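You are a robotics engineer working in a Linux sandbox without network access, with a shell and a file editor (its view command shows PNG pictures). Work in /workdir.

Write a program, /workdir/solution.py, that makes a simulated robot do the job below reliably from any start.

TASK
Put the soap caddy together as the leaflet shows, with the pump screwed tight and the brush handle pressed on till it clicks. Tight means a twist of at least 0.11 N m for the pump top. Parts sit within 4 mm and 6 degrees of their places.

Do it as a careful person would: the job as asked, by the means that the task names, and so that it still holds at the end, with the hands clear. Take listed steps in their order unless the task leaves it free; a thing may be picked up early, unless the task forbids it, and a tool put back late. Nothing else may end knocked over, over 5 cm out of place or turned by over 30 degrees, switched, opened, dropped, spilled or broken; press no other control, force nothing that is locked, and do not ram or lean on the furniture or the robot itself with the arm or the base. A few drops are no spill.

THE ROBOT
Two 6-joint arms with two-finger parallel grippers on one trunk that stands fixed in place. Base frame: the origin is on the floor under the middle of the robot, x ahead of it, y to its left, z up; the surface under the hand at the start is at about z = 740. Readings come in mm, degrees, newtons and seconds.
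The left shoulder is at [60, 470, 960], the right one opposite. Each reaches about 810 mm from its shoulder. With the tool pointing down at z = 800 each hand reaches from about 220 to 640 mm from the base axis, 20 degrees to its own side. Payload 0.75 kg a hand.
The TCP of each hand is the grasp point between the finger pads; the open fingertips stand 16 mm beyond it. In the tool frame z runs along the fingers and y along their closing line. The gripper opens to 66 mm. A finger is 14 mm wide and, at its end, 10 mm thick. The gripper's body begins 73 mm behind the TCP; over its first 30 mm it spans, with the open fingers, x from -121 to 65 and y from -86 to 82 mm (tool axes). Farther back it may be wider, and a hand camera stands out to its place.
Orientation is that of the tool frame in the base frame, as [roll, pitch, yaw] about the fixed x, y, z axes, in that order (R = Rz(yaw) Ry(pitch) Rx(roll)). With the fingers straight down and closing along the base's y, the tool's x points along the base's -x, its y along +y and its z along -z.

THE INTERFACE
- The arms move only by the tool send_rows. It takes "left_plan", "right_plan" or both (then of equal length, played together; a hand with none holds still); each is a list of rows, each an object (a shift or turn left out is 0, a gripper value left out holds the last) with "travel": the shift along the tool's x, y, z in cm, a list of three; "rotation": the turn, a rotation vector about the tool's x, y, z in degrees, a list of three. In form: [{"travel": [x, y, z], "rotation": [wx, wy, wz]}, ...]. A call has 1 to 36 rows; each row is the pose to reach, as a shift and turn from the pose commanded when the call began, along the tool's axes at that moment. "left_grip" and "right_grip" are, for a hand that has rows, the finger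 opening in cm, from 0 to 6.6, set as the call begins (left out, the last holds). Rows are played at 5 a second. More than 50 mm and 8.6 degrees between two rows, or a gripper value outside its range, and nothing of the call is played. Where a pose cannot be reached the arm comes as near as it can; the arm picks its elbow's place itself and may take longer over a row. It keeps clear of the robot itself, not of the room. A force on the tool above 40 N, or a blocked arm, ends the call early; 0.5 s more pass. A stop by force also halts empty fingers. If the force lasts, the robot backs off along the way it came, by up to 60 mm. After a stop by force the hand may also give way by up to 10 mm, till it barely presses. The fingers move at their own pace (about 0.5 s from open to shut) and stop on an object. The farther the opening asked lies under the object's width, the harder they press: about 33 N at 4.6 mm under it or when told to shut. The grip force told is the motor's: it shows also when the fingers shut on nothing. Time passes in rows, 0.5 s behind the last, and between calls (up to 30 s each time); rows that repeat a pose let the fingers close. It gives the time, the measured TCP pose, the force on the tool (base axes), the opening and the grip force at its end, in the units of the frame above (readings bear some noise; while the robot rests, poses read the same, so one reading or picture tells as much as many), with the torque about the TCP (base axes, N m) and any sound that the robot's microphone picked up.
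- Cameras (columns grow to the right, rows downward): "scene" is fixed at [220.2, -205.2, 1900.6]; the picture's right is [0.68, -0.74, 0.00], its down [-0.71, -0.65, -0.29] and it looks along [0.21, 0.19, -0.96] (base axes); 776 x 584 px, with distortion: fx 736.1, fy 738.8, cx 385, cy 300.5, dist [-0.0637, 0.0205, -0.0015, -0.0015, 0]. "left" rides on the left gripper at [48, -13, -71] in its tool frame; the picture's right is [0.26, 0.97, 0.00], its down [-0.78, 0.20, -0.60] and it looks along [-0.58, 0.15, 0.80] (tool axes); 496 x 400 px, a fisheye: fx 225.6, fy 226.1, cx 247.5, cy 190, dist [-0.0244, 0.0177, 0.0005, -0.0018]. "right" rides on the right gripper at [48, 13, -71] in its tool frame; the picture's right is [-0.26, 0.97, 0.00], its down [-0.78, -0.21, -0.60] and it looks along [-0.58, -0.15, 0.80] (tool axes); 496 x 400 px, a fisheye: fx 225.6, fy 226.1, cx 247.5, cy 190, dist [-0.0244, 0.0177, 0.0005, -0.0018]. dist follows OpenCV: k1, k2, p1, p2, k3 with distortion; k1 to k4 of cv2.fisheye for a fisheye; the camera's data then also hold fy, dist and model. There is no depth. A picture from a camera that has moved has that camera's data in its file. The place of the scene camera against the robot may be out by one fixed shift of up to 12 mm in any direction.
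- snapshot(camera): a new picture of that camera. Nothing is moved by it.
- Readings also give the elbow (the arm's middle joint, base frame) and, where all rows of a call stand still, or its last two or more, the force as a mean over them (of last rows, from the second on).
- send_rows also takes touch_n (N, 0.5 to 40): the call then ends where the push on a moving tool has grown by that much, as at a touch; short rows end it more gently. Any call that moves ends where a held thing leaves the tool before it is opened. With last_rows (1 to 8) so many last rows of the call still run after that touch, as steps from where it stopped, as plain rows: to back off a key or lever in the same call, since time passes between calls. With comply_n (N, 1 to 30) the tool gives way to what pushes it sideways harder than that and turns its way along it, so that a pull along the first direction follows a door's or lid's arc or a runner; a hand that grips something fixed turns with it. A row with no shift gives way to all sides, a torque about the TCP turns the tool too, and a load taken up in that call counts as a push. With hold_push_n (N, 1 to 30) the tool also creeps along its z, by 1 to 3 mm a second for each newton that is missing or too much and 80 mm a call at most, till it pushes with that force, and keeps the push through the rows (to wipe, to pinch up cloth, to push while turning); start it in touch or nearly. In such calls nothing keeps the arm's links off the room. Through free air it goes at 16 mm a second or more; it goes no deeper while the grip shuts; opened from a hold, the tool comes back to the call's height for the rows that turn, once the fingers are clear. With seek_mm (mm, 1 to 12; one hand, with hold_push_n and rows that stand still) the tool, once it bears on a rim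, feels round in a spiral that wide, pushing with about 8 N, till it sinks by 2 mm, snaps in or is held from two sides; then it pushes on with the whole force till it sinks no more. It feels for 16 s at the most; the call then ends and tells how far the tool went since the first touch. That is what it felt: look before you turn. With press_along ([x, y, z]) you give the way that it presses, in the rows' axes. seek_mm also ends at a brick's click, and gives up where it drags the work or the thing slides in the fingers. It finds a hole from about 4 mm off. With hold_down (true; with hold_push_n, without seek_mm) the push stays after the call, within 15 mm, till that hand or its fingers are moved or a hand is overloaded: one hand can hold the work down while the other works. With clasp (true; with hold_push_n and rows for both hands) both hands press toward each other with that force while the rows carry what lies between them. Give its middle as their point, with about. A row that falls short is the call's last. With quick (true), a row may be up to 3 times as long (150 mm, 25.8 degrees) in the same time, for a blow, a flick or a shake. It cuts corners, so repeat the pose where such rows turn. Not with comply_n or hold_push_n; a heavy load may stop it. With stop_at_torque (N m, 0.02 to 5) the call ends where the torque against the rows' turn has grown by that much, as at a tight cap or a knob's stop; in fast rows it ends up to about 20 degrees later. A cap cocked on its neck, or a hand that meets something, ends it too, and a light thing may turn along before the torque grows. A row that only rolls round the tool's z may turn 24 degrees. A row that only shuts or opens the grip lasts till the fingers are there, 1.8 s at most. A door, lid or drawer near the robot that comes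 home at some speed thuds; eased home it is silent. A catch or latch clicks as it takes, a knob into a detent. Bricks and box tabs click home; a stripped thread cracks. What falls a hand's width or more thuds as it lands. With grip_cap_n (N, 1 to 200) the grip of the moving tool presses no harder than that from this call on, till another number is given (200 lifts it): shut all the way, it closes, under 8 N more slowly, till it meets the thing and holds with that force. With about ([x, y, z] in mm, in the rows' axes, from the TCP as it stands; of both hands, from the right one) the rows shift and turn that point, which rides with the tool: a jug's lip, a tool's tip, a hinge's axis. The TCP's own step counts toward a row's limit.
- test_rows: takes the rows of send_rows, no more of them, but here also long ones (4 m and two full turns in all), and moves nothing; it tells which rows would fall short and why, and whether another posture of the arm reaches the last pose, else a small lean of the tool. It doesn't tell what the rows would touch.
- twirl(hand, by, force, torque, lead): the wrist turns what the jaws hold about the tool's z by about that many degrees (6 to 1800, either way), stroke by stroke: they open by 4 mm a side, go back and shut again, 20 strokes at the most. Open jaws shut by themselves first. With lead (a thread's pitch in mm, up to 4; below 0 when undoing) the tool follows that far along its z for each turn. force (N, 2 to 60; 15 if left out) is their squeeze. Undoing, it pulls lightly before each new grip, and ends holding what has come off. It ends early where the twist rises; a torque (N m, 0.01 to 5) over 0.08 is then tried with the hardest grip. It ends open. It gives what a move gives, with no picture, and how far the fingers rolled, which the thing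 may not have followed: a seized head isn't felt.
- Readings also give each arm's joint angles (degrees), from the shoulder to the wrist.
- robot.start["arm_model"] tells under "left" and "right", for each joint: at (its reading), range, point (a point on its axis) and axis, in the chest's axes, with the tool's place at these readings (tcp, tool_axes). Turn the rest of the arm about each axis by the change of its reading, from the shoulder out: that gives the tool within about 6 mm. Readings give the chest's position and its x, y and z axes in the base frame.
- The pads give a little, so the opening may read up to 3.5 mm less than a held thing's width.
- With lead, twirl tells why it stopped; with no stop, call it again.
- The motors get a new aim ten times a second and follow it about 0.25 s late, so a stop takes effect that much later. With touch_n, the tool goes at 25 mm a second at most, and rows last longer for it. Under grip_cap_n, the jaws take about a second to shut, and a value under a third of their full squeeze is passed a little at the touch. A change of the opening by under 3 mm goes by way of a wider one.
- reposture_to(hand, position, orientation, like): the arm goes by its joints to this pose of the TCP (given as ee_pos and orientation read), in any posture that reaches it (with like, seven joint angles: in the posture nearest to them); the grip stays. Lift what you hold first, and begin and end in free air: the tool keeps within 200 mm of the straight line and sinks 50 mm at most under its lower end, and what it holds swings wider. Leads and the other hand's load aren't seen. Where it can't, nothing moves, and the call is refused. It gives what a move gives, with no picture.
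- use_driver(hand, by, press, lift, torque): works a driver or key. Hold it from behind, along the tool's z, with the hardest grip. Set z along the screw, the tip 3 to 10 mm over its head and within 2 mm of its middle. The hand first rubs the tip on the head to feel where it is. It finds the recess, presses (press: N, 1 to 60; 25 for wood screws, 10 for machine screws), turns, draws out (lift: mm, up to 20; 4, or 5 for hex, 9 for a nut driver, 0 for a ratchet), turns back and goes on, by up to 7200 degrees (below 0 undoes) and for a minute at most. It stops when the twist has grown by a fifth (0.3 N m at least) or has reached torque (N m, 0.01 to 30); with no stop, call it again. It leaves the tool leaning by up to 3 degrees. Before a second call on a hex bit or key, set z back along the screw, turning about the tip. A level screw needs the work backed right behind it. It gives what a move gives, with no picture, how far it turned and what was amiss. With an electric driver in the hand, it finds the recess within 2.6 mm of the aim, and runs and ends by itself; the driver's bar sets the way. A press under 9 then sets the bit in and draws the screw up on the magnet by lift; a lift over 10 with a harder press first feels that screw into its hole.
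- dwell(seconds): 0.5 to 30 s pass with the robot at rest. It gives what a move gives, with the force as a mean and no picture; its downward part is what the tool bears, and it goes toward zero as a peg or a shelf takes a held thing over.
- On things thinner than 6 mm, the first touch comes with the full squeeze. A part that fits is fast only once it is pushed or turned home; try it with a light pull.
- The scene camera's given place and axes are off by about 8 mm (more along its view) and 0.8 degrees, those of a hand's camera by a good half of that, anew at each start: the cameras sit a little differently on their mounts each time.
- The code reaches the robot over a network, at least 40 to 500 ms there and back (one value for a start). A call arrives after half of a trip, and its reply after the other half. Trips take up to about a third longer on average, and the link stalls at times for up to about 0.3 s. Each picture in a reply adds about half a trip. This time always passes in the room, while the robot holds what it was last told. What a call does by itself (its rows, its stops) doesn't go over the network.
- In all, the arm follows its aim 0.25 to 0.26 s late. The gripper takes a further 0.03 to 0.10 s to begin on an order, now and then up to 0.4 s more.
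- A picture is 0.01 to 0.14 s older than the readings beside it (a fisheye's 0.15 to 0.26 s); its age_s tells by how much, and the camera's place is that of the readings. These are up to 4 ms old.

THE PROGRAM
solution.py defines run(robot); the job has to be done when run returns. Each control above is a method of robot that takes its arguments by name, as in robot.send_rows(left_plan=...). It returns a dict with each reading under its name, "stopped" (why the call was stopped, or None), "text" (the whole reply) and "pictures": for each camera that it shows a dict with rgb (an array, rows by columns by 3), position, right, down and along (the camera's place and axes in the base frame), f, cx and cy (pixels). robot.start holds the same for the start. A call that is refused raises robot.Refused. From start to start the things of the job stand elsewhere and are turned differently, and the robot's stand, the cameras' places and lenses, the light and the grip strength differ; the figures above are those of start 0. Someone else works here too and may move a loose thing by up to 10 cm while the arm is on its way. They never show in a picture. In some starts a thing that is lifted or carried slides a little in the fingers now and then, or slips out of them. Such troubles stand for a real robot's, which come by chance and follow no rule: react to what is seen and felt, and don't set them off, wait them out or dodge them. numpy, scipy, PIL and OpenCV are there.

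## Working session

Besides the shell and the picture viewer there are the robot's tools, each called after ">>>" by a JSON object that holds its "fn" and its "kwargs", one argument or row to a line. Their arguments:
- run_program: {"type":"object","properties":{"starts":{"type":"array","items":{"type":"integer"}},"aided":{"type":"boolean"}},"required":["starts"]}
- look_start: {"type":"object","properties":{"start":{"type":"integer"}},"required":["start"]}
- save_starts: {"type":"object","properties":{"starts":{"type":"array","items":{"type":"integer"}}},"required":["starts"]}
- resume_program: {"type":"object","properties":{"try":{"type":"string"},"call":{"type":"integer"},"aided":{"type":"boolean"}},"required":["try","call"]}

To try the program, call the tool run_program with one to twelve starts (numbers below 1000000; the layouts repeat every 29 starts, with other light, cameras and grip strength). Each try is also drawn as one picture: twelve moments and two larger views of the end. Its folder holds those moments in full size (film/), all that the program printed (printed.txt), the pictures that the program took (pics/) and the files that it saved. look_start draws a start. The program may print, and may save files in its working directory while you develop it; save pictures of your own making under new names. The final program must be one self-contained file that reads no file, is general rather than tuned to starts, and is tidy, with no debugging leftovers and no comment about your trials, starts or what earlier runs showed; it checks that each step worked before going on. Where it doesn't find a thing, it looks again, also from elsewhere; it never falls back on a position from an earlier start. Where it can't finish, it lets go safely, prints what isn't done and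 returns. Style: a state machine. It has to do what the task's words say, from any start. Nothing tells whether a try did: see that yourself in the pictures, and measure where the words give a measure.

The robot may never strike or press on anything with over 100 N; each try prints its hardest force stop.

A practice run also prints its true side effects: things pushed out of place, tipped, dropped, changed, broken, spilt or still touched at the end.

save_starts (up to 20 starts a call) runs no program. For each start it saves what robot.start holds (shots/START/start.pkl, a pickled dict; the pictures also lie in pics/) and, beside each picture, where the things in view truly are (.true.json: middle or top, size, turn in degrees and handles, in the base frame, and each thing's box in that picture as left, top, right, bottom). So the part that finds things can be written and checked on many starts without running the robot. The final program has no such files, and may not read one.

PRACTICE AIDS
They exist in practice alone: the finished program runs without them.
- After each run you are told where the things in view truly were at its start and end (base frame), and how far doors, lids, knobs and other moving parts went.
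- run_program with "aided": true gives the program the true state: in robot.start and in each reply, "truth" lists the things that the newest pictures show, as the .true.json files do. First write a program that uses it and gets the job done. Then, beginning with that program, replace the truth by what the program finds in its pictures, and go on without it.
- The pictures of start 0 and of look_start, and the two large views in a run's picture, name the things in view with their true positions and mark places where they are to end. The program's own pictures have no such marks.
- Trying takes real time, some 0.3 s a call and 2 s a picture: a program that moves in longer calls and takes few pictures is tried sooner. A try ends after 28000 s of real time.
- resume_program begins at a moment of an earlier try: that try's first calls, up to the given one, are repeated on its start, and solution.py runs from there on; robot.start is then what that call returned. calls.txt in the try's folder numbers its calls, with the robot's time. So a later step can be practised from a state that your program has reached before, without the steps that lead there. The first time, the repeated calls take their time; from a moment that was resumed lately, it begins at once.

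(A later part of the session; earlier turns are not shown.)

```bash
cd /workdir && cat src/a_geo.py src/b_shape.py
```

```text
"""Assembles the soap caddy with two arms.

One estimate (World) holds the pose of every part and the errors of the arms and cameras; each picture
refines it by fitting the parts' edges. The job itself is the state machine in Job.
Lengths are in mm, angles in degrees, poses are 4 x 4 matrices.
"""
import functools
import itertools
from typing import NamedTuple

import cv2
import numpy as np
from scipy.ndimage import gaussian_filter1d
from scipy.spatial import ConvexHull
from scipy.spatial.transform import Rotation

TABLE = 740.0
HANDS = ("left", "right")
I3, I4 = np.eye(3), np.eye(4)
UP = np.array([0.0, 0.0, 1.0])
DOWN = np.diag([-1.0, 1.0, -1.0])


# ---------------------------------------------------------------- geometry

def rot(axis, angle):
    c, s = np.cos(np.radians(angle)), np.sin(np.radians(angle))
    i, j = (axis + 1) % 3, (axis + 2) % 3
    R = np.eye(3)
    R[i, i], R[i, j], R[j, i], R[j, j] = c, -s, s, c
    return R


def rot_x(angle):
    return rot(0, angle)


def rot_y(angle):
    return rot(1, angle)


def rot_z(angle):
    return rot(2, angle)


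def from_vector(w):
    return cv2.Rodrigues(np.radians(np.asarray(w, float)))[0]


def to_vector(R):
    return Rotation.from_matrix(R).as_rotvec(degrees=True)


def pose(p=(0, 0, 0), R=I3):
    M = np.eye(4)
    M[:3, :3], M[:3, 3] = R, p
    return M


def inv(M):
    return pose(-M[:3, :3].T @ M[:3, 3], M[:3, :3].T)


def apply(M, P):
    return np.asarray(P, float) @ M[:3, :3].T + M[:3, 3]


def nudge(d):
    """The pose of a shift and a rotation vector (six numbers)."""
    return pose(d[:3], from_vector(d[3:]))


def between(A, B):
    """The six numbers that lead from pose A to pose B, in A's axes."""
    D = inv(A) @ B
    return np.r_[D[:3, 3], to_vector(D[:3, :3])]


def shifted(M, v):
    return pose(M[:3, 3] + v, M[:3, :3])


def norm(v):
    return np.linalg.norm(v, axis=-1)


def unit(v):
    return v / (norm(v)[..., None] + 1e-12)


def angle_of(a, b):
    return np.degrees(np.arccos(np.clip(unit(a) @ unit(b), -1, 1)))


def heading(v):
    return np.degrees(np.arctan2(v[1], v[0]))


def wrapped(angle, period=360):
    return (angle + period / 2) % period - period / 2


def aligning(a, b):
    """The shortest rotation that takes direction a to direction b."""
    return from_vector(unit(np.cross(a, b)) * angle_of(a, b))


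def project(cam, P):
    """Pixels of points given in the camera's frame."""
    x, y, z, k = P[..., 0], P[..., 1], P[..., 2], cam["dist"]
    if cam["model"] == "fisheye":
        r = np.hypot(x, y) + 1e-9
        t = np.arctan2(r, z)
        s = t * (1 + t**2 * (k[0] + t**2 * (k[1] + t**2 * (k[2] + t**2 * k[3])))) / r
        u, v = x * s, y * s
    else:
        x, y = x / z, y / z
        r2 = x * x + y * y
        s = 1 + r2 * (k[0] + r2 * (k[1] + r2 * k[4]))
        u = x * s + 2 * k[2] * x * y + k[3] * (r2 + 2 * x * x)
        v = y * s + k[2] * (r2 + 2 * y * y) + 2 * k[3] * x * y
    return np.stack([cam["f"] * u + cam["cx"], cam["fy"] * v + cam["cy"]], -1)


# ---------------------------------------------------------------- the arms' kinematics

SHOULDER = {"left": np.array([60.0, 470.0, 960.0]), "right": np.array([60.0, -470.0, 960.0])}
JOINT_SIGN = {"left": np.array([-1.0, 1, 1, -1, 1, -1]), "right": np.ones(6)}
UPPER, UPPER_BEND, FOREARM, HAND = 305.85, 11.227, 300.0, 199.7
JOINT_MIN = np.array([-170.0, -100, 25, -168, -100, -166])
JOINT_MAX = np.array([170.0, 68, 168, 168, 122, 166])


def arm_links(hand, q):
    """The elbow, the wrist and the tool's pose at joint angles q."""
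    base = rot_z(q[0])
    fore = base @ rot_y(q[1] + q[2])
    R = fore @ rot_z(q[3]) @ rot_y(q[4]) @ rot_z(q[5])
    elbow = SHOULDER[hand] + UPPER * (base @ rot_y(q[1] + UPPER_BEND))[:, 2]
    wrist = elbow + FOREARM * fore[:, 2]
    return elbow, wrist, pose(wrist + HAND * R[:, 2], R)


def forward(hand, q):
    return arm_links(hand, q)[2]


def inverse(hand, M, near=None):
    """Joint angles for a tool pose, with the wrist in the posture nearest to near; None if it is too far."""
    w = M[:3, 3] - HAND * M[:3, 2] - SHOULDER[hand]
    d = norm(w)
    if not 40 < d < UPPER + FOREARM - 0.01:
        return None
    bend = np.degrees(np.arccos((d * d - UPPER**2 - FOREARM**2) / (2 * UPPER * FOREARM)))
    lift = np.degrees(np.arccos((UPPER**2 + d * d - FOREARM**2) / (2 * UPPER * d)))
    q = [heading(w), np.degrees(np.arccos(w[2] / d)) - lift - UPPER_BEND, bend + UPPER_BEND]
    W = (rot_z(q[0]) @ rot_y(q[1] + q[2])).T @ M[:3, :3]
    wrist = np.array([heading(W[:, 2]), np.degrees(np.arccos(np.clip(W[2, 2], -1, 1))), heading(W[2] * [-1, 1, 0])])
    options = wrist, wrapped(wrist * [1, -1, 1] + [180, 0, 180])
    if near is None:
        return np.r_[q, options[int(abs(wrist[0]) > 90)]]
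    return np.r_[q, min((near[3:] + wrapped(v - near[3:]) for v in options), key=lambda v: norm(v - near[3:]))]


def jacobian(hand, q, point):
    """The shift of a point that rides with the tool, and the tool's turn, for a degree of each joint (base axes)."""
    elbow, wrist, M = arm_links(hand, q)
    across, fore = rot_z(q[0])[:, 1], rot_z(q[0]) @ rot_y(q[1] + q[2]) @ rot_z(q[3])
    axes = np.array([UP, across, across, fore[:, 2], fore[:, 1], M[:3, 2]])
    pivots = np.array([SHOULDER[hand], SHOULDER[hand], elbow, wrist, wrist, wrist])
    return np.c_[np.radians(np.cross(axes, point - pivots)), axes].T

from a_geo import *
# ---------------------------------------------------------------- shapes

GROUND, CREAM, BAMBOO, GREEN, BROWN, ORANGE, RED, WOOD, BRISTLE, STEEL, BLACK, WHITE, ROBOT = range(13)


class Shape:
    """A thing as convex solids, with the edges that a camera can find on it and the extra berth that it is given."""

    def __init__(self, berth=0.0):
        self.solids, self.edges, self.outlines, self.berth = [], [], [], berth

    def solid(self, material, corners):
        corners = np.array(corners, float)
        planes = ConvexHull(corners).equations
        planes = planes[np.unique(np.round(planes, 3), axis=0, return_index=True)[1]]
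        middle = (corners.min(0) + corners.max(0)) / 2
        self.solids.append((material, corners, planes, middle, norm(corners - middle).max()))

    def line(self, a, b, step=5.0):
        a, b = np.array(a, float), np.array(b, float)
        n = max(1, round(norm(b - a) / step))
        self.edges += [np.r_[a + (i + 0.5) / n * (b - a), (b - a) / n, 0] for i in range(n)]

    def box(self, material, a, b, step=5.0):
        corners = np.array(list(itertools.product(*zip(a, b))), float)
        self.solid(material, corners)
        for i, bit in itertools.product(range(8), (1, 2, 4)):
            if step and not i & bit:
                self.line(corners[i], corners[i | bit], step)

    def circle(self, r, z, M=I4, smooth=False):
        """A round edge; a smooth one shows only where it is part of the outline."""
        n = int(12 + 0.8 * r)
        for a in np.arange(n) * 2 * np.pi / n:
            along = np.array([-np.sin(a), np.cos(a), 0]) * 2 * np.pi * r / n
            self.edges.append(np.r_[apply(M, [r * np.cos(a), r * np.sin(a), z]), M[:3, :3] @ along, smooth])

    def turned(self, material, profile, M=I4, step=4.0):
        """A convex body of revolution about M's z through the profile's (radius, height) pairs."""
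        a = np.arange(20) * np.pi / 10
        self.solid(material, apply(M, np.vstack([np.c_[r * np.cos(a), r * np.sin(a), z + 0 * a] for r, z in profile])))
        for (r0, z0), (r1, z1) in zip(profile, profile[1:]):
            length = np.hypot(r1 - r0, z1 - z0)
            n = max(1, round(length / step)) if step else 0
            for f in (np.arange(n) + 0.5) / max(n, 1):
                self.outlines.append(np.r_[M[:3].T.ravel(), r0 + f * (r1 - r0), z0 + f * (z1 - z0), (r1 - r0) / (z1 - z0), length / n])

    def done(self):
        self.edges, self.outlines = np.reshape(self.edges, (-1, 7)), np.reshape(self.outlines, (-1, 16))
        self.corners = np.vstack([s[1] for s in self.solids])
        self.low, self.high = self.corners.min(0), self.corners.max(0)
        self.middle = (self.low + self.high) / 2
        self.radius = norm(self.corners - self.middle).max()
        self.planes = np.vstack([s[2] for s in self.solids])
        self.firsts = np.cumsum([0] + [len(s[2]) for s in self.solids[:-1]])
        return self

    def points(self):
        """Points along the edges of the solids, the farther apart the wider the berth."""
        step, points = 3.5 + self.berth, [self.corners]
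        for _, corners, *_ in self.solids:
            hull = ConvexHull(corners)
            for face, (simplex, neighbours) in enumerate(zip(hull.simplices, hull.neighbors)):
                for i, other in enumerate(neighbours):
                    if other > face and hull.equations[face, :3] @ hull.equations[other, :3] < 0.9999:
                        a, b = corners[np.delete(simplex, i)]
                        points.append(np.linspace(a, b, 2 + int(norm(b - a) / step)))
        points = np.vstack(points)
        return points[np.unique(np.round(points / (0.7 * step)), axis=0, return_index=True)[1]]

    def samples(self, eye):
        """Points on the edges and on the round outlines seen from eye, the stretch each stands for, and which are smooth."""
        points, stretches = [self.edges[:, :3]], [self.edges[:, 3:6]]
        axes, origin = self.outlines[:, :9].reshape(-1, 3, 3), self.outlines[:, 9:12]
        r, z, slope, length = self.outlines[:, 12:].T
        c = np.einsum("nij,nj->ni", axes, eye - origin)
        cos = (r - slope * (z - c[:, 2])) / (np.hypot(c[:, 0], c[:, 1]) + 1e-9)
        there = np.abs(cos) < 0.97
        for side in (-1, 1):
            a = np.arctan2(c[:, 1], c[:, 0]) + side * np.arccos(np.clip(cos, -1, 1))
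            point = np.c_[r * np.cos(a), r * np.sin(a), z]
            along = unit(np.c_[slope * np.cos(a), slope * np.sin(a), 1 + 0 * a]) * length[:, None]
            points.append((np.einsum("nij,ni->nj", axes, point) + origin)[there])
            stretches.append(np.einsum("nij,ni->nj", axes, along)[there])
        points = np.vstack(points)
        return points, np.vstack(stretches), np.r_[self.edges[:, 6], np.zeros(len(points) - len(self.edges))] > 0

    def cast(self, eye, rays):
        """How far unit rays from eye go till they meet the shape, and the material there. Solids of GROUND don't show."""
        far, what = np.full(len(rays), np.inf), np.zeros(len(rays), int)
        for material, _, planes, middle, radius in (s for s in self.solids if s[0] != GROUND):
            v = middle - eye
            k = np.flatnonzero(v @ v - np.maximum(rays @ v, 0) ** 2 < radius**2)
            rate = rays[k] @ planes[:, :3].T
            t = -(planes[:, :3] @ eye + planes[:, 3]) / np.where(rate == 0, 1e-12, rate)
            enter, leave = np.where(rate < 0, t, 0).max(1), np.where(rate >= 0, t, np.inf).min(1)
            hit = (enter < leave) & (enter < far[k])
            far[k[hit]], what[k[hit]] = enter[hit], material
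        return far, what

    def gap(self, points, limit):
        """A lower bound of the points' least distance from the shape, below zero inside, and limit at the most."""
        points = points[(np.abs(points - self.middle) < self.high - self.middle + limit).all(1)]
        heights = self.planes[:, :3] @ points.T + self.planes[:, 3:]
        return np.maximum.reduceat(heights, self.firsts).min(initial=limit)


SIDES = (-1, 1)
CELL_Y, DISH_FLOOR, SOCKET_X, SOCKET_Y, SOCKET_TOP = -13.9, 10.0, 80.2, 37.2, 36.0
SLOT_X, CELL_X, RAIL_BAR = 41.1, 70.6, 135.2


def dish_shape():
    s = Shape()
    s.box(CREAM, (-113, -52, 0), (113, 52, 8))
    for u in SIDES:
        s.box(CREAM, (u * 101.2, CELL_Y - 35.5, 8), (u * 108.1, CELL_Y + 35.5, 26.9), 0)
        for x, y in ((101.2, 30.2), (108.1, 35.5)):
            s.line((u * x, CELL_Y - y, 26.9), (u * x, CELL_Y + y, 26.9))
            for v in SIDES:
                s.line((u * 23.3, CELL_Y + v * y, 26.9), (u * x, CELL_Y + v * y, 26.9))
                s.line((u * 23.3, CELL_Y + v * y, 8), (u * 23.3, CELL_Y + v * y, 26.9))
        for v in SIDES:
            s.box(CREAM, (u * 23.3, CELL_Y + v * 30.2, 8), (u * 108.1, CELL_Y + v * 35.5, 26.9), 0)
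        socket = pose((u * SOCKET_X, SOCKET_Y, 0))
        s.turned(CREAM, [(10.4, 8), (10.4, SOCKET_TOP)], socket)
        s.circle(10.4, SOCKET_TOP, socket)
        s.circle(6.2, SOCKET_TOP, socket)
    return s.done()


def grid_shape():
    s = Shape()
    s.box(BAMBOO, (-100, -28.9, 0), (100, 28.9, 8))
    return s.done()


def frame_shape():
    s = Shape()
    for u in SIDES:
        s.box(GREEN, (-100, u * 26.3, 0), (100, u * 28.9, 60), 0)
        s.box(GREEN, (u * 97.5, -28.9, 0), (u * 100, 28.9, 60), 0)
        for z, (x, y) in itertools.product((0, 60), ((100, 28.9), (97.5, 26.3))):
            s.line((-x, u * y, z), (x, u * y, z))
            s.line((u * x, -y, z), (u * x, y, z))
        for v in SIDES:
            s.line((u * 100, v * 28.9, 0), (u * 100, v * 28.9, 60))
            for w in SIDES:
                s.box(GREEN, (u * SLOT_X + w * 3.3, v * 22.8, 0), (u * SLOT_X + w * 5.7, v * 26.3, 59.2), 0)
                s.line((u * SLOT_X + w * 3.3, v * 22.8, 59.2), (u * SLOT_X + w * 3.3, v * 26.3, 59.2))
    return s.done()


def partition_shape():
    s = Shape()
    s.box(BAMBOO, (-2.5, -25.5, 0), (2.5, 25.5, 74), 4)
    return s.done()


STAND_SLOTS = (pose((-50.1, 0, 8)), pose((-5.0, 0, 8)))


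def stand_shape():
    s = Shape()
    s.box(BROWN, (-70, -30, 0), (70, 30, 7.7))
    post = pose((46.3, 0, 0))
    s.turned(BROWN, [(10.5, 7.7), (10.5, 82)], post)
    s.circle(10.5, 82, post)
    s.circle(4.6, 82, post)
    for slot, u in itertools.product(STAND_SLOTS, SIDES):
        s.box(BROWN, (slot[0, 3] + u * 3.3, -28, 7.7), (slot[0, 3] + u * 9.8, 28, 26), 0)
        s.line((slot[0, 3] + u * 9.8, -28, 26), (slot[0, 3] + u * 9.8, 28, 26))
    return s.done()


def bottle_shape():
    s = Shape()
    s.turned(ORANGE, [(24.3, 0), (24.3, 83), (12.6, 93.6)])
    s.turned(ORANGE, [(10.8, 93.6), (10.8, 110)])
    for r, z in ((24.3, 0), (10.8, 110), (8.3, 110)):
        s.circle(r, z)
    s.circle(24.3, 83, smooth=True)
    return s.done()


def head_shape():
    s = Shape()
    s.turned(BRISTLE, [(20.5, 0), (20.5, 21)], step=0)
    s.turned(WOOD, [(23.85, 21), (23.85, 30.1)])
    s.turned(STEEL, [(4.6, 30.1), (4.6, 42)])
    for r, z in ((23.85, 21), (23.85, 30.1), (4.6, 42)):
        s.circle(r, z)
    return s.done()


def handle_shape():
    s = Shape()
    s.turned(RED, [(13.5, 0), (13.5, 8), (12.9, 16), (12.1, 23)])
    s.turned(RED, [(12.1, 23), (15.3, 30), (19.4, 36), (19.8, 42), (19.8, 48), (15.8, 53), (9.2, 55)], step=2)
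    s.circle(13.5, 0)
    for r, z in ((19.4, 36), (19.8, 48), (15.8, 53), (9.2, 55)):
        s.circle(r, z, smooth=True)
    return s.done()


def rail_shape():
    s = Shape()
    bar = pose((0, 0, RAIL_BAR), rot_y(90))
    s.turned(WOOD, [(9, -56), (9, 56)], bar)
    for u in SIDES:
        leg = pose((u * SOCKET_X, 0, 0))
        s.turned(STEEL, [(3.8, 0), (3.8, RAIL_BAR - 12)], leg)
        s.turned(STEEL, [(3.8, u * 56), (3.8, u * 68)], bar)
        s.turned(STEEL, [(4, -9), (4, 9)], pose((u * 75.5, 0, RAIL_BAR - 4.7), rot_y(-45 * u)), 0)
        s.circle(3.8, 0, leg)
        s.circle(9, u * 56, bar)
    return s.done()


def pump_shape():
    s = Shape()
    s.turned(WHITE, [(2.5, 0), (2.5, 57.4)])
    s.turned(BLACK, [(14.75, 57.4), (14.75, 75)])
    s.turned(STEEL, [(4.6, 75), (4.6, 89.9)])
    s.turned(BLACK, [(10.6, 89.9), (10.6, 100.3)])
    s.box(BLACK, (-3.7, -35.3, 94), (3.7, -10, 100.3), 4)
    for r, z in ((2.5, 0), (14.75, 57.4), (14.75, 75), (10.6, 89.9), (10.6, 100.3)):
        s.circle(r, z)
    return s.done()


def leaflet_shape():
    s = Shape(berth=6)
    corners = [(-210, 0, 0), (210, 0, 0), (210, 142, 264), (-210, 142, 264)]
    s.solid(CREAM, corners + [(x, y + 3, z) for x, y, z in corners])
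    for a, b in zip(corners, corners[1:] + corners[:1]):
        s.line(a, b, 12)
    return s.done()


SHAPES = {"leaflet": leaflet_shape(), "dish": dish_shape(), "grid": grid_shape(), "frame": frame_shape(),
          "stand": stand_shape(), "partition 1": partition_shape(), "partition 2": partition_shape(), "bottle": bottle_shape(),
          "head": head_shape(), "handle": handle_shape(), "rail": rail_shape(), "pump": pump_shape()}
```

```bash
cd /workdir && cat src/c_hand.py src/d_view.py
```

```text
from b_shape import *
FINGER_TIP = np.array([(8.4, 0.7, 17.2), (-1.4, 0.1, 15.8), (-1.4, 2, 15.8)])
FINGER_WINDOW = np.array([(0.2, 2.8, -6.2), (-11.2, 5.7, -39.9)])
FINGER_KNEE = np.array([(19.3, 23.55, -36), (19.3, 5.6, -36), (-19.75, 5.2, -36), (-19.75, 22, -36)])
FINGER_ROOT = np.array([(x, y, z) for x, z in ((26, -55), (-25.5, -55), (21, -74), (-21, -74)) for y in (6.8, 27)])


@functools.lru_cache(maxsize=None)
def finger_shape(opening):
    s = Shape()
    for u in SIDES:
        tip, knee, root, window = ((p + [0, opening / 2, 0]) * [1, u, 1] for p in (FINGER_TIP, FINGER_KNEE, FINGER_ROOT, FINGER_WINDOW))
        s.solid(ROBOT, np.r_[tip, knee])
        s.solid(ROBOT, np.r_[knee, root])
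        s.box(GROUND, (-7.3, u * opening / 2, -12), (7.3, u * (opening / 2 + 9.5), 16.5), 0)
        s.line(0.75 * tip[0] + 0.25 * tip[1], 0.25 * tip[0] + 0.75 * tip[1], 1.5)
        s.line(0.97 * tip[1] + 0.03 * knee[2], knee[2], 2)
        s.line(0.3 * tip[0] + 0.7 * knee[0], 0.96 * tip[0] + 0.04 * knee[0], 2)
        s.line(*window, 2)
    return s.done()


def body_shape(side):
    """The gripper behind its fingers, with the lens on that side."""
    s = Shape(berth=5)
    s.box(ROBOT, (-21, -84, -104), (19, 84, -73), 0)
    s.box(ROBOT, (-38, -42, -116), (32, 42, -80), 0)
    s.box(ROBOT, (-121, -24, -152), (-68, 24, -96), 0)
    s.box(ROBOT, (-68, -22, -142), (-30, 22, -112), 0)
    s.box(ROBOT, (32, 0, -100), (65, 27 * side, -71), 0)
    s.turned(ROBOT, [(36, -HAND - 20), (36, -116)], step=0)
    return s.done()


def link_shape():
    s = Shape(berth=15)
    s.turned(ROBOT, [(38, -20), (38, 320)], step=0)
    return s.done()


BODY, LINK = {"left": body_shape(-1), "right": body_shape(1)}, link_shape()


def arm_things(hand, q, opening):
    """Shape and pose of an arm's fingers, gripper, forearm and upper arm."""
    elbow, wrist, M = arm_links(hand, q)
    links = [(LINK, pose(a, rot_z(q[0]) @ rot_y(pitch))) for a, pitch in ((elbow, q[1] + q[2]), (SHOULDER[hand], q[1] + UPPER_BEND))]
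    return [(finger_shape(round(4 * opening) / 4), M), (BODY[hand], M)] + links
from c_hand import *
# ---------------------------------------------------------------- pictures

# hue, its spread, then the ranges of saturation and of brightness against the mat's
COLOURS = {BAMBOO: (38, 9, 0.25, 1.1, 0.3, 9), GREEN: (125, 30, 0.17, 1.1, 0.12, 9), BROWN: (28, 8, 0.42, 1.1, 0.25, 1.7),
           ORANGE: (20, 7, 0.48, 1.1, 0.3, 9), RED: (4, 8, 0.35, 1.1, 0.3, 9), WOOD: (31, 8, 0.3, 0.8, 0.5, 9),
           BRISTLE: (42, 14, 0.2, 0.8, 0.3, 9)}
MAT = np.array([112.0, 121.0, 127.0])


def ramp(v, edge, width):
    return np.clip(0.5 + (v - edge) / width, 0, 1)


def likeness(raw, gain):
    """How well each pixel suits each material, from 0 to 1; gain balances the picture on the mat's colour."""
    rgb = raw * gain.astype(np.float32)
    glare, blank = ramp(raw.max(2), 240, 24), ramp(raw.min(2), 232, 24)
    hue, saturation, value = cv2.split(cv2.cvtColor(rgb, cv2.COLOR_RGB2HSV))
    value = value / MAT.max()
    warmth = np.log((rgb[..., 0] + 8) / (rgb[..., 2] + 8))
    like = {m: ramp(-np.abs(wrapped(hue - h)), -1.4 * dh - 10 * glare, dh) * ramp(saturation, s0 * (1 - 0.4 * glare), 0.12) * ramp(-saturation, -s1, 0.12)
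            * ramp(value, v0, 0.15) * ramp(-value, -v1, 0.4) for m, (h, dh, s0, s1, v0, v1) in COLOURS.items()}
    pale = ramp(-saturation, -0.3, 0.12)
    like[CREAM] = pale * np.maximum(ramp(warmth, 0.04, 0.1) * ramp(value, 0.8, 0.4), blank)
    like[WHITE] = pale * np.maximum(ramp(warmth, 0.0, 0.1) * ramp(value, 1.1, 0.3), blank)
    like[STEEL] = pale * np.maximum(ramp(warmth, -0.03, 0.08) * ramp(value, 0.5, 0.3), np.maximum(ramp(value, 1.45, 0.3), blank))
    like[BLACK] = like[ROBOT] = ramp(-value, -0.62, 0.25) * ramp(-saturation * value, -0.14, 0.08)
    like[GROUND] = 0 * value
    return np.stack([like[m] for m in range(len(like))], -1).astype(np.float32)


def sampled(image, uv):
    uv = uv.astype(np.float32)
    return cv2.remap(image, uv[..., 0], uv[..., 1], cv2.INTER_LINEAR, borderMode=cv2.BORDER_REPLICATE)


def in_sight(cam, P, margin=4):
    """Pixels of points in the camera's frame, and which of them the picture covers."""
    uv = project(cam, P)
    height, width = cam["rgb"].shape[:2]
    seen = (P[..., 2] > 0.3 * norm(P)) & (uv > margin).all(-1) & (uv < [width - 1 - margin, height - 1 - margin]).all(-1)
    if cam["model"] == "fisheye":
        seen &= norm(uv - [cam["cx"], cam["cy"]]) < width / 2 - 2 - margin
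    return uv, seen


def cast_all(things, eye, rays):
    """How far rays from eye go among things (pairs of shape and pose), and the material that they meet."""
    far, what = np.full(len(rays), np.inf), np.zeros(len(rays), int)
    for shape, M in things:
        v = apply(M, shape.middle) - eye
        k = np.flatnonzero((v @ v - np.maximum(rays @ v, 0) ** 2 < shape.radius**2))
        if len(k):
            f, w = shape.cast(apply(inv(M), eye), rays[k] @ M[:3, :3])
            nearer = f < far[k]
            far[k[nearer]], what[k[nearer]] = f[nearer], w[nearer]
    return far, what


class Edges:
    """The visible edge points of a shape in a picture, each with the picture's edges nearby that might be it."""

    def __init__(self, view, shape, M, things, reach):
        """M is the shape's pose and things are all that can hide it, in the camera's frame."""
        points, stretches, smooth = shape.samples(inv(M)[:3, 3])
        lever, P, along = points - shape.middle, apply(M, points), stretches @ M[:3, :3].T
        uv, seen = in_sight(view.cam, P)
        seen[seen] = cast_all(things, np.zeros(3), unit(P[seen]))[0] > norm(P[seen]) - 1.5
        lever, P, along, uv, smooth = lever[seen], P[seen], along[seen], uv[seen], smooth[seen]
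        rate = np.stack([project(view.cam, P + 0.01 * e) - uv for e in I3], -1) / 0.01
        tangent = np.einsum("nij,nj->ni", rate, along)
        normal = unit(tangent)[:, ::-1] * [-1, 1]
        across = np.einsum("ni,nij->nj", normal, rate)
        pixel = across / norm(across)[:, None] ** 2
        sides = [cast_all(things, np.zeros(3), unit(P + u * 1.5 * pixel)) for u in SIDES]
        keep = (norm(tangent) > 0.5) & ~(smooth & (sides[0][1] == sides[1][1]))
        for far, what in sides:
            keep &= (far > norm(P) - 12) | ((what != ROBOT) & (far > norm(P) - 40))
        push = (across @ M[:3, :3])[keep]
        self.rates = np.c_[push, np.radians(np.cross(lever[keep], push))]
        self.uv, self.normal = uv[keep], normal[keep]
        self.length = np.minimum(norm(tangent[keep]), 12.0)
        self.noise = np.hypot(0.3, 0.12 * norm(push))
        self.telling = self.length * np.where(sides[0][1] == sides[1][1], 0.3, 1.0)[keep]
        self.count = len(self.uv)
        if self.count:
            self._find(view, [what[keep] for _, what in sides], reach)

    def _find(self, view, materials, reach):
        d = np.arange(-2 * int(reach) - 6, 2 * int(reach) + 7) / 2
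        line = self.uv[:, None] + d[None, :, None] * self.normal[:, None]
        side = (self.normal[:, ::-1] * [-1, 1])[:, None]
        strip = sum(sampled(view.rgb, line + o * side) for o in (-1, 0, 1)) / 3
        step = norm(strip[:, 2:] - strip[:, :-2]) / (strip[:, 1:-1].max(2) + 50)
        before, here, after = step[:, 2:-4], step[:, 3:-3], step[:, 4:-2]
        offset = d[4:-4] + 0.25 * (before - after) / np.minimum(before - 2 * here + after, -1e-6)
        score = ((here > before) & (here >= after)) * here**2 / (here**2 + 0.055**2)
        col, row = np.moveaxis(np.clip(np.rint(line).astype(int), 0, np.array(view.rgb.shape[1::-1]) - 1), -1, 0)
        a, b = (m[:, None] for m in materials)
        low, high = (row[:, :-8], col[:, :-8]), (row[:, 8:], col[:, 8:])
        suits_a = np.where(a == GROUND, 1 - 0.6 * view.like[(*low, b)], view.like[(*low, a)])
        suits_b = np.where(b == GROUND, 1 - 0.6 * view.like[(*high, a)], view.like[(*high, b)])
        score = score * np.where(a == b, 0.1 + 0.7 * np.maximum(suits_a, suits_b), (0.2 + 0.8 * suits_a) * (0.2 + 0.8 * suits_b))
        best = np.argsort(-score, axis=1)[:, :5]
        self.score = np.take_along_axis(score, best, 1)
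        self.offset = np.where(self.score > 0, np.take_along_axis(offset, best, 1), 99)

    def support(self, moves, blur):
        """For each move of the shape (six numbers), how well each candidate edge is met."""
        miss = self.offset - (moves @ self.rates.T)[..., None]
        return self.score * np.exp(-0.5 * (miss / np.hypot(blur, self.noise)[:, None]) ** 2)

    def worth(self, moves, blur):
        return np.log(1 + self.support(moves, blur).max(-1) / 0.15) @ self.length / 12

    def settle(self, moves, mean, spread, blurs, trust):
        """Slides each move onto the edges under a prior; gives the moves and the information in the edges."""
        prior = np.linalg.inv(spread)
        for blur in blurs:
            met = self.support(moves, blur)
            sharp = met**2
            aim = (sharp * self.offset).sum(-1) / (sharp.sum(-1) + 1e-12)
            weight = met.max(-1) / (met.max(-1) + 0.15) * self.length * trust / (self.noise**2 + 0.25 * blur**2)
            information = np.einsum("kn,ni,nj->kij", weight, self.rates, self.rates)
            moves = np.linalg.solve(information + prior, ((weight * aim) @ self.rates + prior @ mean)[..., None])[..., 0]
        return moves, information


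class View:
    """One picture with its colours balanced on the mat."""

    def __init__(self, camera, cam, eye, gain):
        self.camera, self.cam = camera, cam
        ground = np.stack(np.meshgrid(np.arange(270.0, 620, 6), np.arange(-290.0, 300, 6), [TABLE]), -1).reshape(-1, 3)
        uv, seen = in_sight(cam, apply(inv(eye), ground))
        rgb = cam["rgb"][uv[seen, 1].astype(int), uv[seen, 0].astype(int)] + 1.0
        tint = rgb / rgb.mean(1, keepdims=True) * gain / gain.mean() - MAT / MAT.mean()
        mat = (norm(tint) < 0.1) & (rgb.mean(1) > 55) & (rgb.mean(1) < 200)
        if mat.sum() > 200:
            cool = tint[:, 0] - tint[:, 2]
            mat &= cool < np.percentile(cool[mat], 25) + 0.06
            gain = MAT / np.median(rgb[mat], axis=0)
        self.gain = gain
        self.rgb = cam["rgb"].astype(np.float32)
        self.like = likeness(cv2.GaussianBlur(self.rgb, (0, 0), 0.6), gain)

    def search(self, eye, group, blockers, poses, radius, cell=2.0):
        """Slides each of the poses over the table within radius, matching the colours of the group's silhouette.

        The group is a list of shapes with their poses against its first. Gives (score, pose) for each pose.
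        """
        main = group[0][0]
        centre = apply(poses[0], main.middle)
        half = int((main.radius * 1.25 + 22) / cell)
        span = np.arange(-half - int(radius / cell), half + int(radius / cell) + 1) * cell
        plane = centre + np.stack(np.meshgrid(span, span, [0.0]), -1)[:, :, 0]
        uv, seen = in_sight(self.cam, apply(inv(eye), plane), 1)
        rays = plane[::3, ::3] - eye[:3, 3]
        far, other = (a.reshape(rays.shape[:2]) for a in cast_all(blockers, eye[:3, 3], unit(rays).reshape(-1, 3)))
        free, other = (a.repeat(3, 0).repeat(3, 1)[:len(span), :len(span)] for a in (far > norm(rays), other))
        like = np.dstack([sampled(self.like[..., m], uv) for m in range(ROBOT + 1)])
        taken = np.take_along_axis(like, other[..., None], 2)[..., 0] * (other != ROBOT)
        materials = {s[0] for shape, _ in group for s in shape.solids}
        evidence = {m: (2 * like[..., m] * (1 - taken) - 1) * (seen & free) for m in materials}
        found = []
        for M in poses:
            labels = np.zeros((2 * half + 1, 2 * half + 1), np.uint8)
            solids = [(s[0], apply(M @ place, s[1]) - eye[:3, 3]) for shape, place in group for s in shape.solids]
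            for material, v in sorted(solids, key=lambda s: -norm(s[1].mean(0))):
                flat = eye[:2, 3] + v[:, :2] * (centre[2] - eye[2, 3]) / np.minimum(v[:, 2:], -20) - centre[:2]
                cv2.fillConvexPoly(labels, cv2.convexHull(np.rint((flat / cell + half) * 16).astype(np.int32)), material, shift=4)
            score, total = 0, 1e-6
            for m in materials:
                inside = (labels == m).astype(np.float32)
                band = cv2.dilate(inside, np.ones((9, 9))) * (labels == 0)
                weight = np.sqrt(inside.sum())
                template = weight * (inside / (inside.sum() + 1) - band / (band.sum() + 1))
                score, total = score + cv2.matchTemplate(evidence[m], template, cv2.TM_CCORR), total + 2 * weight
            _, best, _, at = cv2.minMaxLoc(score / total)
            found.append((best, shifted(M, [*((np.array(at) - len(score) // 2) * cell), 0])))
        return sorted(found, key=lambda f: -f[0])
```

```bash
cd /workdir && cat src/e_world.py
```

```text
from d_view import *
# ---------------------------------------------------------------- the estimate of the world

MOUNT = {"left": pose((48.0, -12.7, -70.0), from_vector((-31.15, -23.96, 72.45))),
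         "right": pose((48.0, 12.8, -70.5), from_vector((-25.68, -33.37, 100.82)))}
JOINT_ERROR = np.array([1.5, 1.0, 1.2, 3.0, 2.0, 3.0])
JOINT_PLAY = np.array([0.2, 0.2, 0.25, 0.35, 0.35, 0.35])
PICTURE_ERROR = np.diag([0.08, 0.08, 0.08, 0.05, 0.05, 0.05]) ** 2


# How each part lies on the table: its poses at yaw 0, the yaws worth trying, and the doubt in its height and lean.
FLAT = (0.2, 0.2)
ANY_YAW, HALF_TURN = range(0, 360, 10), range(0, 180, 10)
RESTS = {"leaflet": ([I4], range(-105, -74, 3), (4.0, 1.5)), "dish": ([I4], ANY_YAW, FLAT), "frame": ([I4], HALF_TURN, FLAT),
         "grid": ([I4], HALF_TURN, FLAT), "stand": ([I4], ANY_YAW, FLAT),
         "bottle": ([I4], [0], FLAT), "handle": ([I4], [0], FLAT), "head": ([I4], [0], FLAT),
         "rail": ([pose((0, 0, 4.0), rot_x(-87.9))], ANY_YAW, (0.7, 0.7)),
         "pump": ([pose((0, 0, 26.0), rot_y(98) @ rot_z(a)) for a in (-13, 193)], ANY_YAW, (5.0, 12.0))}


FALLEN = {"frame": [pose((0, 30, 28.9), rot_x(90))], "partition 1": [pose((0, 0, 2.5), rot_y(90))], "bottle": [pose((0, 0, 24.3), rot_x(90))],
          "handle": [pose((0, 0, 13.3), rot_x(80))], "head": [pose((0, 0, 20.3), rot_x(81))]}
FALLEN["partition 2"] = FALLEN["partition 1"]


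def resting(name, rest, xy, yaw):
    """The pose of a part that lies on the table in this way with its middle over xy."""
    M = pose((0, 0, TABLE), rot_z(yaw)) @ rest
    return shifted(M, [*(xy - apply(M, SHAPES[name].middle)[:2]), 0])


def spun(M, point, angles):
    """Pose M turned about the vertical through a point, by each of the angles."""
    return [pose(point, rot_z(a)) @ shifted(M, -point) for a in angles]


def camera_pose(cam):
    return pose(cam["position"], Rotation.from_matrix(np.column_stack([cam[k] for k in ("right", "down", "along")])).as_matrix())


class World:
    """A Kalman filter over the errors of both arms, of the cameras' mounts and of the parts' poses.

    Each part's pose is kept against its holder: the table (None), a hand or another part.
    """

    def __init__(self, scene):
        keys = ["scene"] + [(hand, k) for hand in HANDS for k in ("joints", "play", "mount")] + list(SHAPES)
        self.block = {key: np.arange(6 * i, 6 * i + 6) for i, key in enumerate(keys)}
        self.x, self.P = np.zeros(6 * len(keys)), np.zeros((6 * len(keys), 6 * len(keys)))
        self.scene = camera_pose(scene)
        self.forget("scene", [8, 8, 12, 0.7, 0.7, 0.7])
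        for hand in HANDS:
            self.forget((hand, "joints"), JOINT_ERROR)
            self.forget((hand, "play"), JOINT_PLAY)
            self.forget((hand, "mount"), [3.8, 3.0, 4.5, 0.3, 0.25, 0.3])
        self.base, self.holder, self.q, self.opening = {}, {}, {}, {}
        self.gain = {camera: np.ones(3) for camera in ("scene", *HANDS)}
        self.random = np.random.default_rng(0)

    # -- bookkeeping

    def forget(self, key, sigma):
        k = self.block[key]
        self.x[k], self.P[k], self.P[:, k] = 0, 0, 0
        self.P[k, k] = np.square(sigma)

    def loosen(self, key, sigma):
        self.P[self.block[key], self.block[key]] += np.square(sigma)

    def put(self, name, M, holder, sigma):
        """Sets a part's pose (given in the base frame); sigma is its doubt along and about the holder's axes."""
        self.base[name], self.holder[name] = M if holder is None else inv(self.where(holder)) @ M, holder
        self.forget(name, sigma)

    def swap(self, a, b):
        """Exchanges the names of two like parts."""
        order = np.arange(len(self.x))
        order[self.block[a]], order[self.block[b]] = self.block[b], self.block[a]
        self.x, self.P = self.x[order], self.P[np.ix_(order, order)]
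        for table in (self.base, self.holder):
            table[a], table[b] = table[b], table[a]

    def read(self, hand, q, opening):
        """Takes an arm's readings; the play in its joints is known the less the farther they have moved."""
        if hand in self.q:
            moved = np.abs(q - self.q[hand])
            keep = np.exp(-(moved + 0.2 * moved.max()) / 40)
            k = self.block[hand, "play"]
            self.x[k] *= keep
            self.P[k] *= keep[:, None]
            self.P[:, k] *= keep
            self.loosen((hand, "play"), JOINT_PLAY * np.sqrt(1 - keep**2))
        self.q[hand], self.opening[hand] = q, opening

    def joint_error(self, hand, x=None):
        x = self.x if x is None else x
        return x[self.block[hand, "joints"]] + x[self.block[hand, "play"]]

    def joints(self, hand, x=None):
        """An arm's true joint angles."""
        return self.q[hand] + self.joint_error(hand, x)

    def where(self, name, x=None):
        """The pose of a part or of a hand's tool."""
        x = self.x if x is None else x
        if name in HANDS:
            return forward(name, self.joints(name, x))
        d, M, middle = x[self.block[name]], self.base[name], SHAPES[name].middle
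        R = from_vector(d[3:]) @ M[:3, :3]
        M = pose(apply(M, middle) + d[:3] - R @ middle, R)
        return M if self.holder[name] is None else self.where(self.holder[name], x) @ M

    def mount(self, hand, x=None):
        d = (self.x if x is None else x)[self.block[hand, "mount"]]
        return pose(MOUNT[hand][:3, 3] + d[:3], from_vector(d[3:]) @ MOUNT[hand][:3, :3])

    def eye(self, camera, x=None):
        if camera == "scene":
            return self.scene @ nudge((self.x if x is None else x)[self.block["scene"]])
        return self.where(camera, x) @ self.mount(camera, x)

    def shape(self, name):
        return finger_shape(round(4 * self.opening[name]) / 4) if name in HANDS else SHAPES[name]

    def riders(self, name):
        """All parts that move with this part or hand."""
        direct = [n for n in self.base if self.holder[n] == name]
        return direct + [n for d in direct for n in self.riders(d)]

    def parts(self, without=(), x=None):
        """Shape and pose of the parts."""
        return [(SHAPES[n], self.where(n, x)) for n in self.base if n not in without]

    def arm(self, hand, x=None):
        return arm_things(hand, self.joints(hand, x), self.opening[hand])

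    def scenery(self, camera, without=(), x=None):
        """All that can get into a camera's view."""
        return self.parts(without, x) + [thing for hand in HANDS for thing in self.arm(hand, x)[:1 if hand == camera else 4]]

    def causes(self, name):
        """The blocks of the state that a pose depends on."""
        if name is None:
            return []
        if name in HANDS:
            return [(name, "joints"), (name, "play")]
        return [name] + (self.causes(self.holder[name]) if name != "scene" else [])

    def linearised(self, function, keys, x):
        """A pose that depends on the state, and its rates of change in its own axes."""
        M, H = function(x), np.zeros((6, len(x)))
        back = inv(M)
        for i in np.concatenate([self.block[k] for k in set(keys)]):
            y = x.copy()
            y[i] += 1e-3
            D = (back @ function(y) - I4) / 1e-3
            H[:, i] = np.r_[D[:3, 3], np.degrees([D[2, 1], D[0, 2], D[1, 0]])]
        return M, H

    def seen_from(self, camera, name, x):
        """The pose of a thing's middle in a camera's frame, linearised."""
        keys = self.causes(name) + self.causes(camera) + ([(camera, "mount")] if camera in HANDS else [])
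        middle = pose(self.shape(name).middle)
        return self.linearised(lambda y: inv(self.eye(camera, y)) @ self.where(name, y) @ middle, keys, x)

    def doubt(self, name, point, other):
        """The covariance of a point of one thing, and of its turn, against another thing, in the first one's axes."""
        keys = self.causes(name) + self.causes(other)
        H = self.linearised(lambda y: inv(self.where(other, y)) @ self.where(name, y) @ pose(point), keys, self.x)[1]
        return H @ self.P @ H.T

    # -- looking

    def view(self, camera, cam):
        view = View(camera, cam, self.eye(camera), self.gain[camera])
        self.gain[camera] = view.gain
        return view

    def edges(self, view, name, x, reach):
        back = inv(self.eye(view.camera, x))
        things = [(shape, back @ M) for shape, M in self.scenery(view.camera, x=x)]
        return Edges(view, self.shape(name), back @ self.where(name, x), things, reach)

    def fit(self, view, name, guess=None):
        """Fits a thing's edges in a picture, from the estimate or from a guess at its pose.

        Gives the share of its edges that were met, their length in pixels, and the state and covariance that follow.
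        """
        x = self.x
        M, H = self.seen_from(view.camera, name, x)
        cloud = H @ self.P @ H.T + PICTURE_ERROR
        if guess is not None:
            aim = inv(self.eye(view.camera)) @ guess @ pose(self.shape(name).middle)
            share = np.linalg.inv(cloud + np.diag([2.0, 2, 2, 3, 3, 3]) ** 2)
            x, cloud = x + self.P @ H.T @ share @ between(M, aim), cloud - cloud @ share @ cloud
        for turn in range(3):
            M, H = self.seen_from(view.camera, name, x)
            spread, mean = H @ self.P @ H.T + PICTURE_ERROR, H @ (self.x - x)
            moves, blurs, reach = np.zeros((1, 6)), (1.0, 0.7, 0.5, 0.4), 4
            if turn == 0:
                rates = self.edges(view, name, x, 1).rates
                if len(rates) < 8:
                    return 0.0, 0.0, self.x, self.P
                wide = np.sqrt(np.percentile(np.einsum("ni,ij,nj->n", rates, cloud, rates), 80))
                reach = np.clip(3 * wide, 4, 30)
            edges = self.edges(view, name, x, reach)
            if edges.count < 8:
                return 0.0, 0.0, self.x, self.P
            if turn == 0 and wide > 0.6:
                blur = np.clip(wide / 3, 0.8, 3.5)
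                moves = self.random.multivariate_normal(np.zeros(6), 1.3 * cloud, int(np.clip(150 * wide, 100, 1200)), method="eigh")
                moves = np.r_[moves[np.argsort(-edges.worth(moves, blur))[:15]], np.zeros((1, 6))]
                blurs = np.geomspace(blur, 0.5, 7)
            trust = 1 / 12 if turn == 0 else 1 / (12 + edges.length.sum() / 20)
            moves, information = edges.settle(moves, mean, spread, blurs, trust)
            strain = np.einsum("ki,ij,kj->k", moves - mean, np.linalg.inv(spread), moves - mean)
            k = np.argmax(edges.worth(moves, 0.5) - strain / 2)
            x = self.x + self.P @ H.T @ np.linalg.solve(spread, moves[k] - mean)
        met = np.minimum(edges.support(moves[k], 0.7).max(-1) / 0.4, 1) @ edges.telling
        information = information[k]
        link = self.P @ H.T
        P = self.P - link @ np.linalg.solve(np.eye(6) + information @ spread, information) @ link.T
        self.last = (edges, moves[k], strain[k])  # DEV
        return met / edges.telling.sum(), edges.length.sum(), x, (P + P.T) / 2

    def find_fingers(self, view):
        """Learns how a hand's camera sits from the dark outline of the fingers. Gives whether they fitted."""
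        hand, k = view.camera, self.block[view.camera, "mount"]
        points, along, _ = self.shape(hand).samples(np.zeros(3))
        back = inv(self.mount(hand))
        uv = project(view.cam, apply(back, points))
        normal = unit(project(view.cam, apply(back, points + 0.01 * along)) - uv)[:, ::-1] * [-1, 1]
        normal *= np.sign(points[:, 1:2])
        shifts = np.stack(np.meshgrid(*(np.arange(-n, n + 1.0) for n in (14, 11, 16))), -1).reshape(-1, 3)
        light = cv2.GaussianBlur(np.log(view.rgb.max(2) + 15) - view.like[..., ROBOT], (0, 0), 1)
        uv = project(view.cam, apply(back, points[::2] - shifts[:, None]))
        contrast = np.tanh(sampled(light, uv + 2 * normal[::2]) - sampled(light, uv - 2 * normal[::2])).mean(1)
        before = self.x, self.P
        self.x, self.P = self.x.copy(), self.P.copy()
        self.x[k[:3]] += shifts[contrast.argmax()]
        self.P[k[:3], k[:3]] = 1.2**2
        share, _, self.x, self.P = self.fit(view, hand)
        if share < 0.75:
            self.x, self.P = before
        return share >= 0.75

    def refine(self, view, name):
        """Fits a thing where it is expected, and takes the fit over if it is good. Gives whether it was."""
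        rates = self.edges(view, name, self.x, 1).rates
        if len(rates) < 8:
            return False
        H = self.seen_from(view.camera, name, self.x)[1]
        guess = None
        if name in RESTS and np.percentile(np.einsum("ni,ij,nj->n", rates, H @ self.P @ H.T, rates), 80) > 7**2:
            middle = apply(self.where(name), SHAPES[name].middle)
            score, guess = self.search(view, name, spun(self.where(name), middle, (-6, -3, 0, 3, 6)), 60)[0]
            if score < 0.25:
                return False
        if name in RESTS and self.holder[name] is None:
            height, lean = RESTS[name][2]
            self.loosen(name, [0.3, 0.3, height / 20, lean / 10, lean / 10, 0.2])
        share, length, x, P = self.fit(view, name, guess)
        self.note = f"{name} {share:.2f}/{self.last[2]:.0f}" if length else ""  # DEV
        if share < 0.6 or length < 40:
            return False
        self.x, self.P = x, P
        return True

    def look(self, view, first=()):
        """Refines all parts that show well in a picture, the largest first. Gives the names of those that fitted."""
        size = {n: self.edges(view, n, self.x, 1).length.sum() for n in self.base if n != "leaflet"}
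        order = sorted((n for n in size if size[n] > 150 or n in first), key=lambda n: (n not in first, -size[n]))
        self.notes = []  # DEV
        seen = []
        for name in order:
            self.note = name + " -"  # DEV
            if self.refine(view, name):
                seen.append(name)
            self.notes.append(self.note)  # DEV
        return seen

    def search(self, view, name, poses, radius, cell=2.0):
        """The poses, each moved over the table to where the colours of the part and its riders suit best."""
        group = [name] + self.riders(name)
        shapes = [(SHAPES[n], inv(self.where(name)) @ self.where(n)) for n in group]
        return view.search(self.eye(view.camera), shapes, self.scenery(view.camera, group), poses, radius, cell)

    def find(self, view, name, spots, radius, fallen=False):
        """Searches for a part that lies on the table near one of the spots, and keeps it if it is found."""
        rests, yaws, (height, lean) = (FALLEN[name], ANY_YAW, (1, 3)) if fallen else RESTS[name]
        before = self.x, self.P, dict(self.base), dict(self.holder)
        sigma = [25, 25, height, lean, lean, 10]
        self.x, self.P = self.x.copy(), self.P.copy()
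        self.put(name, I4, None, sigma)
        if name == "stand" and name not in before[2]:
            for i, slot in enumerate(STAND_SLOTS):
                self.put(f"partition {i + 1}", slot, name, [0.5, 1, 0.2, 0.5, 1.5, 1])
        rough = [self.search(view, name, [resting(name, r, xy, a) for a in yaws], radius, 3.0)[0]
                 for xy in spots for r in rests]
        rough = [M for score, M in sorted(rough, key=lambda f: -f[0])[:4] if score > 0.15]
        trials = []
        for M, flip in itertools.product(rough, (0, 180) if name in ("dish", "stand") else (0,)):
            middle = apply(M, SHAPES[name].middle)
            score, M = self.search(view, name, spun(M, middle, flip + np.arange(-9, 10, 3) if len(yaws) > 1 else [0]), 14)[0]
            if score > 0.2 and not any(norm(between(M, t[2])) < 5 for t in trials):
                self.put(name, M, None, sigma)
                share, length, x, P = self.fit(view, name, M)
                trials.append((score + share * (length > 30), share, M, x, P))
        self.trials = sorted([t[:2] for t in trials])[::-1]  # DEV
        best = max(trials, key=lambda t: t[0], default=None)
        if best is None or best[0] < 1.0 or best[1] < 0.5:
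            self.x, self.P, self.base, self.holder = before
            return False
        self.base[name], self.x, self.P = best[2:]
        self.loosen(name, [2, 2, height / 2, lean / 1.5, lean / 1.5, 2])
        return True
```

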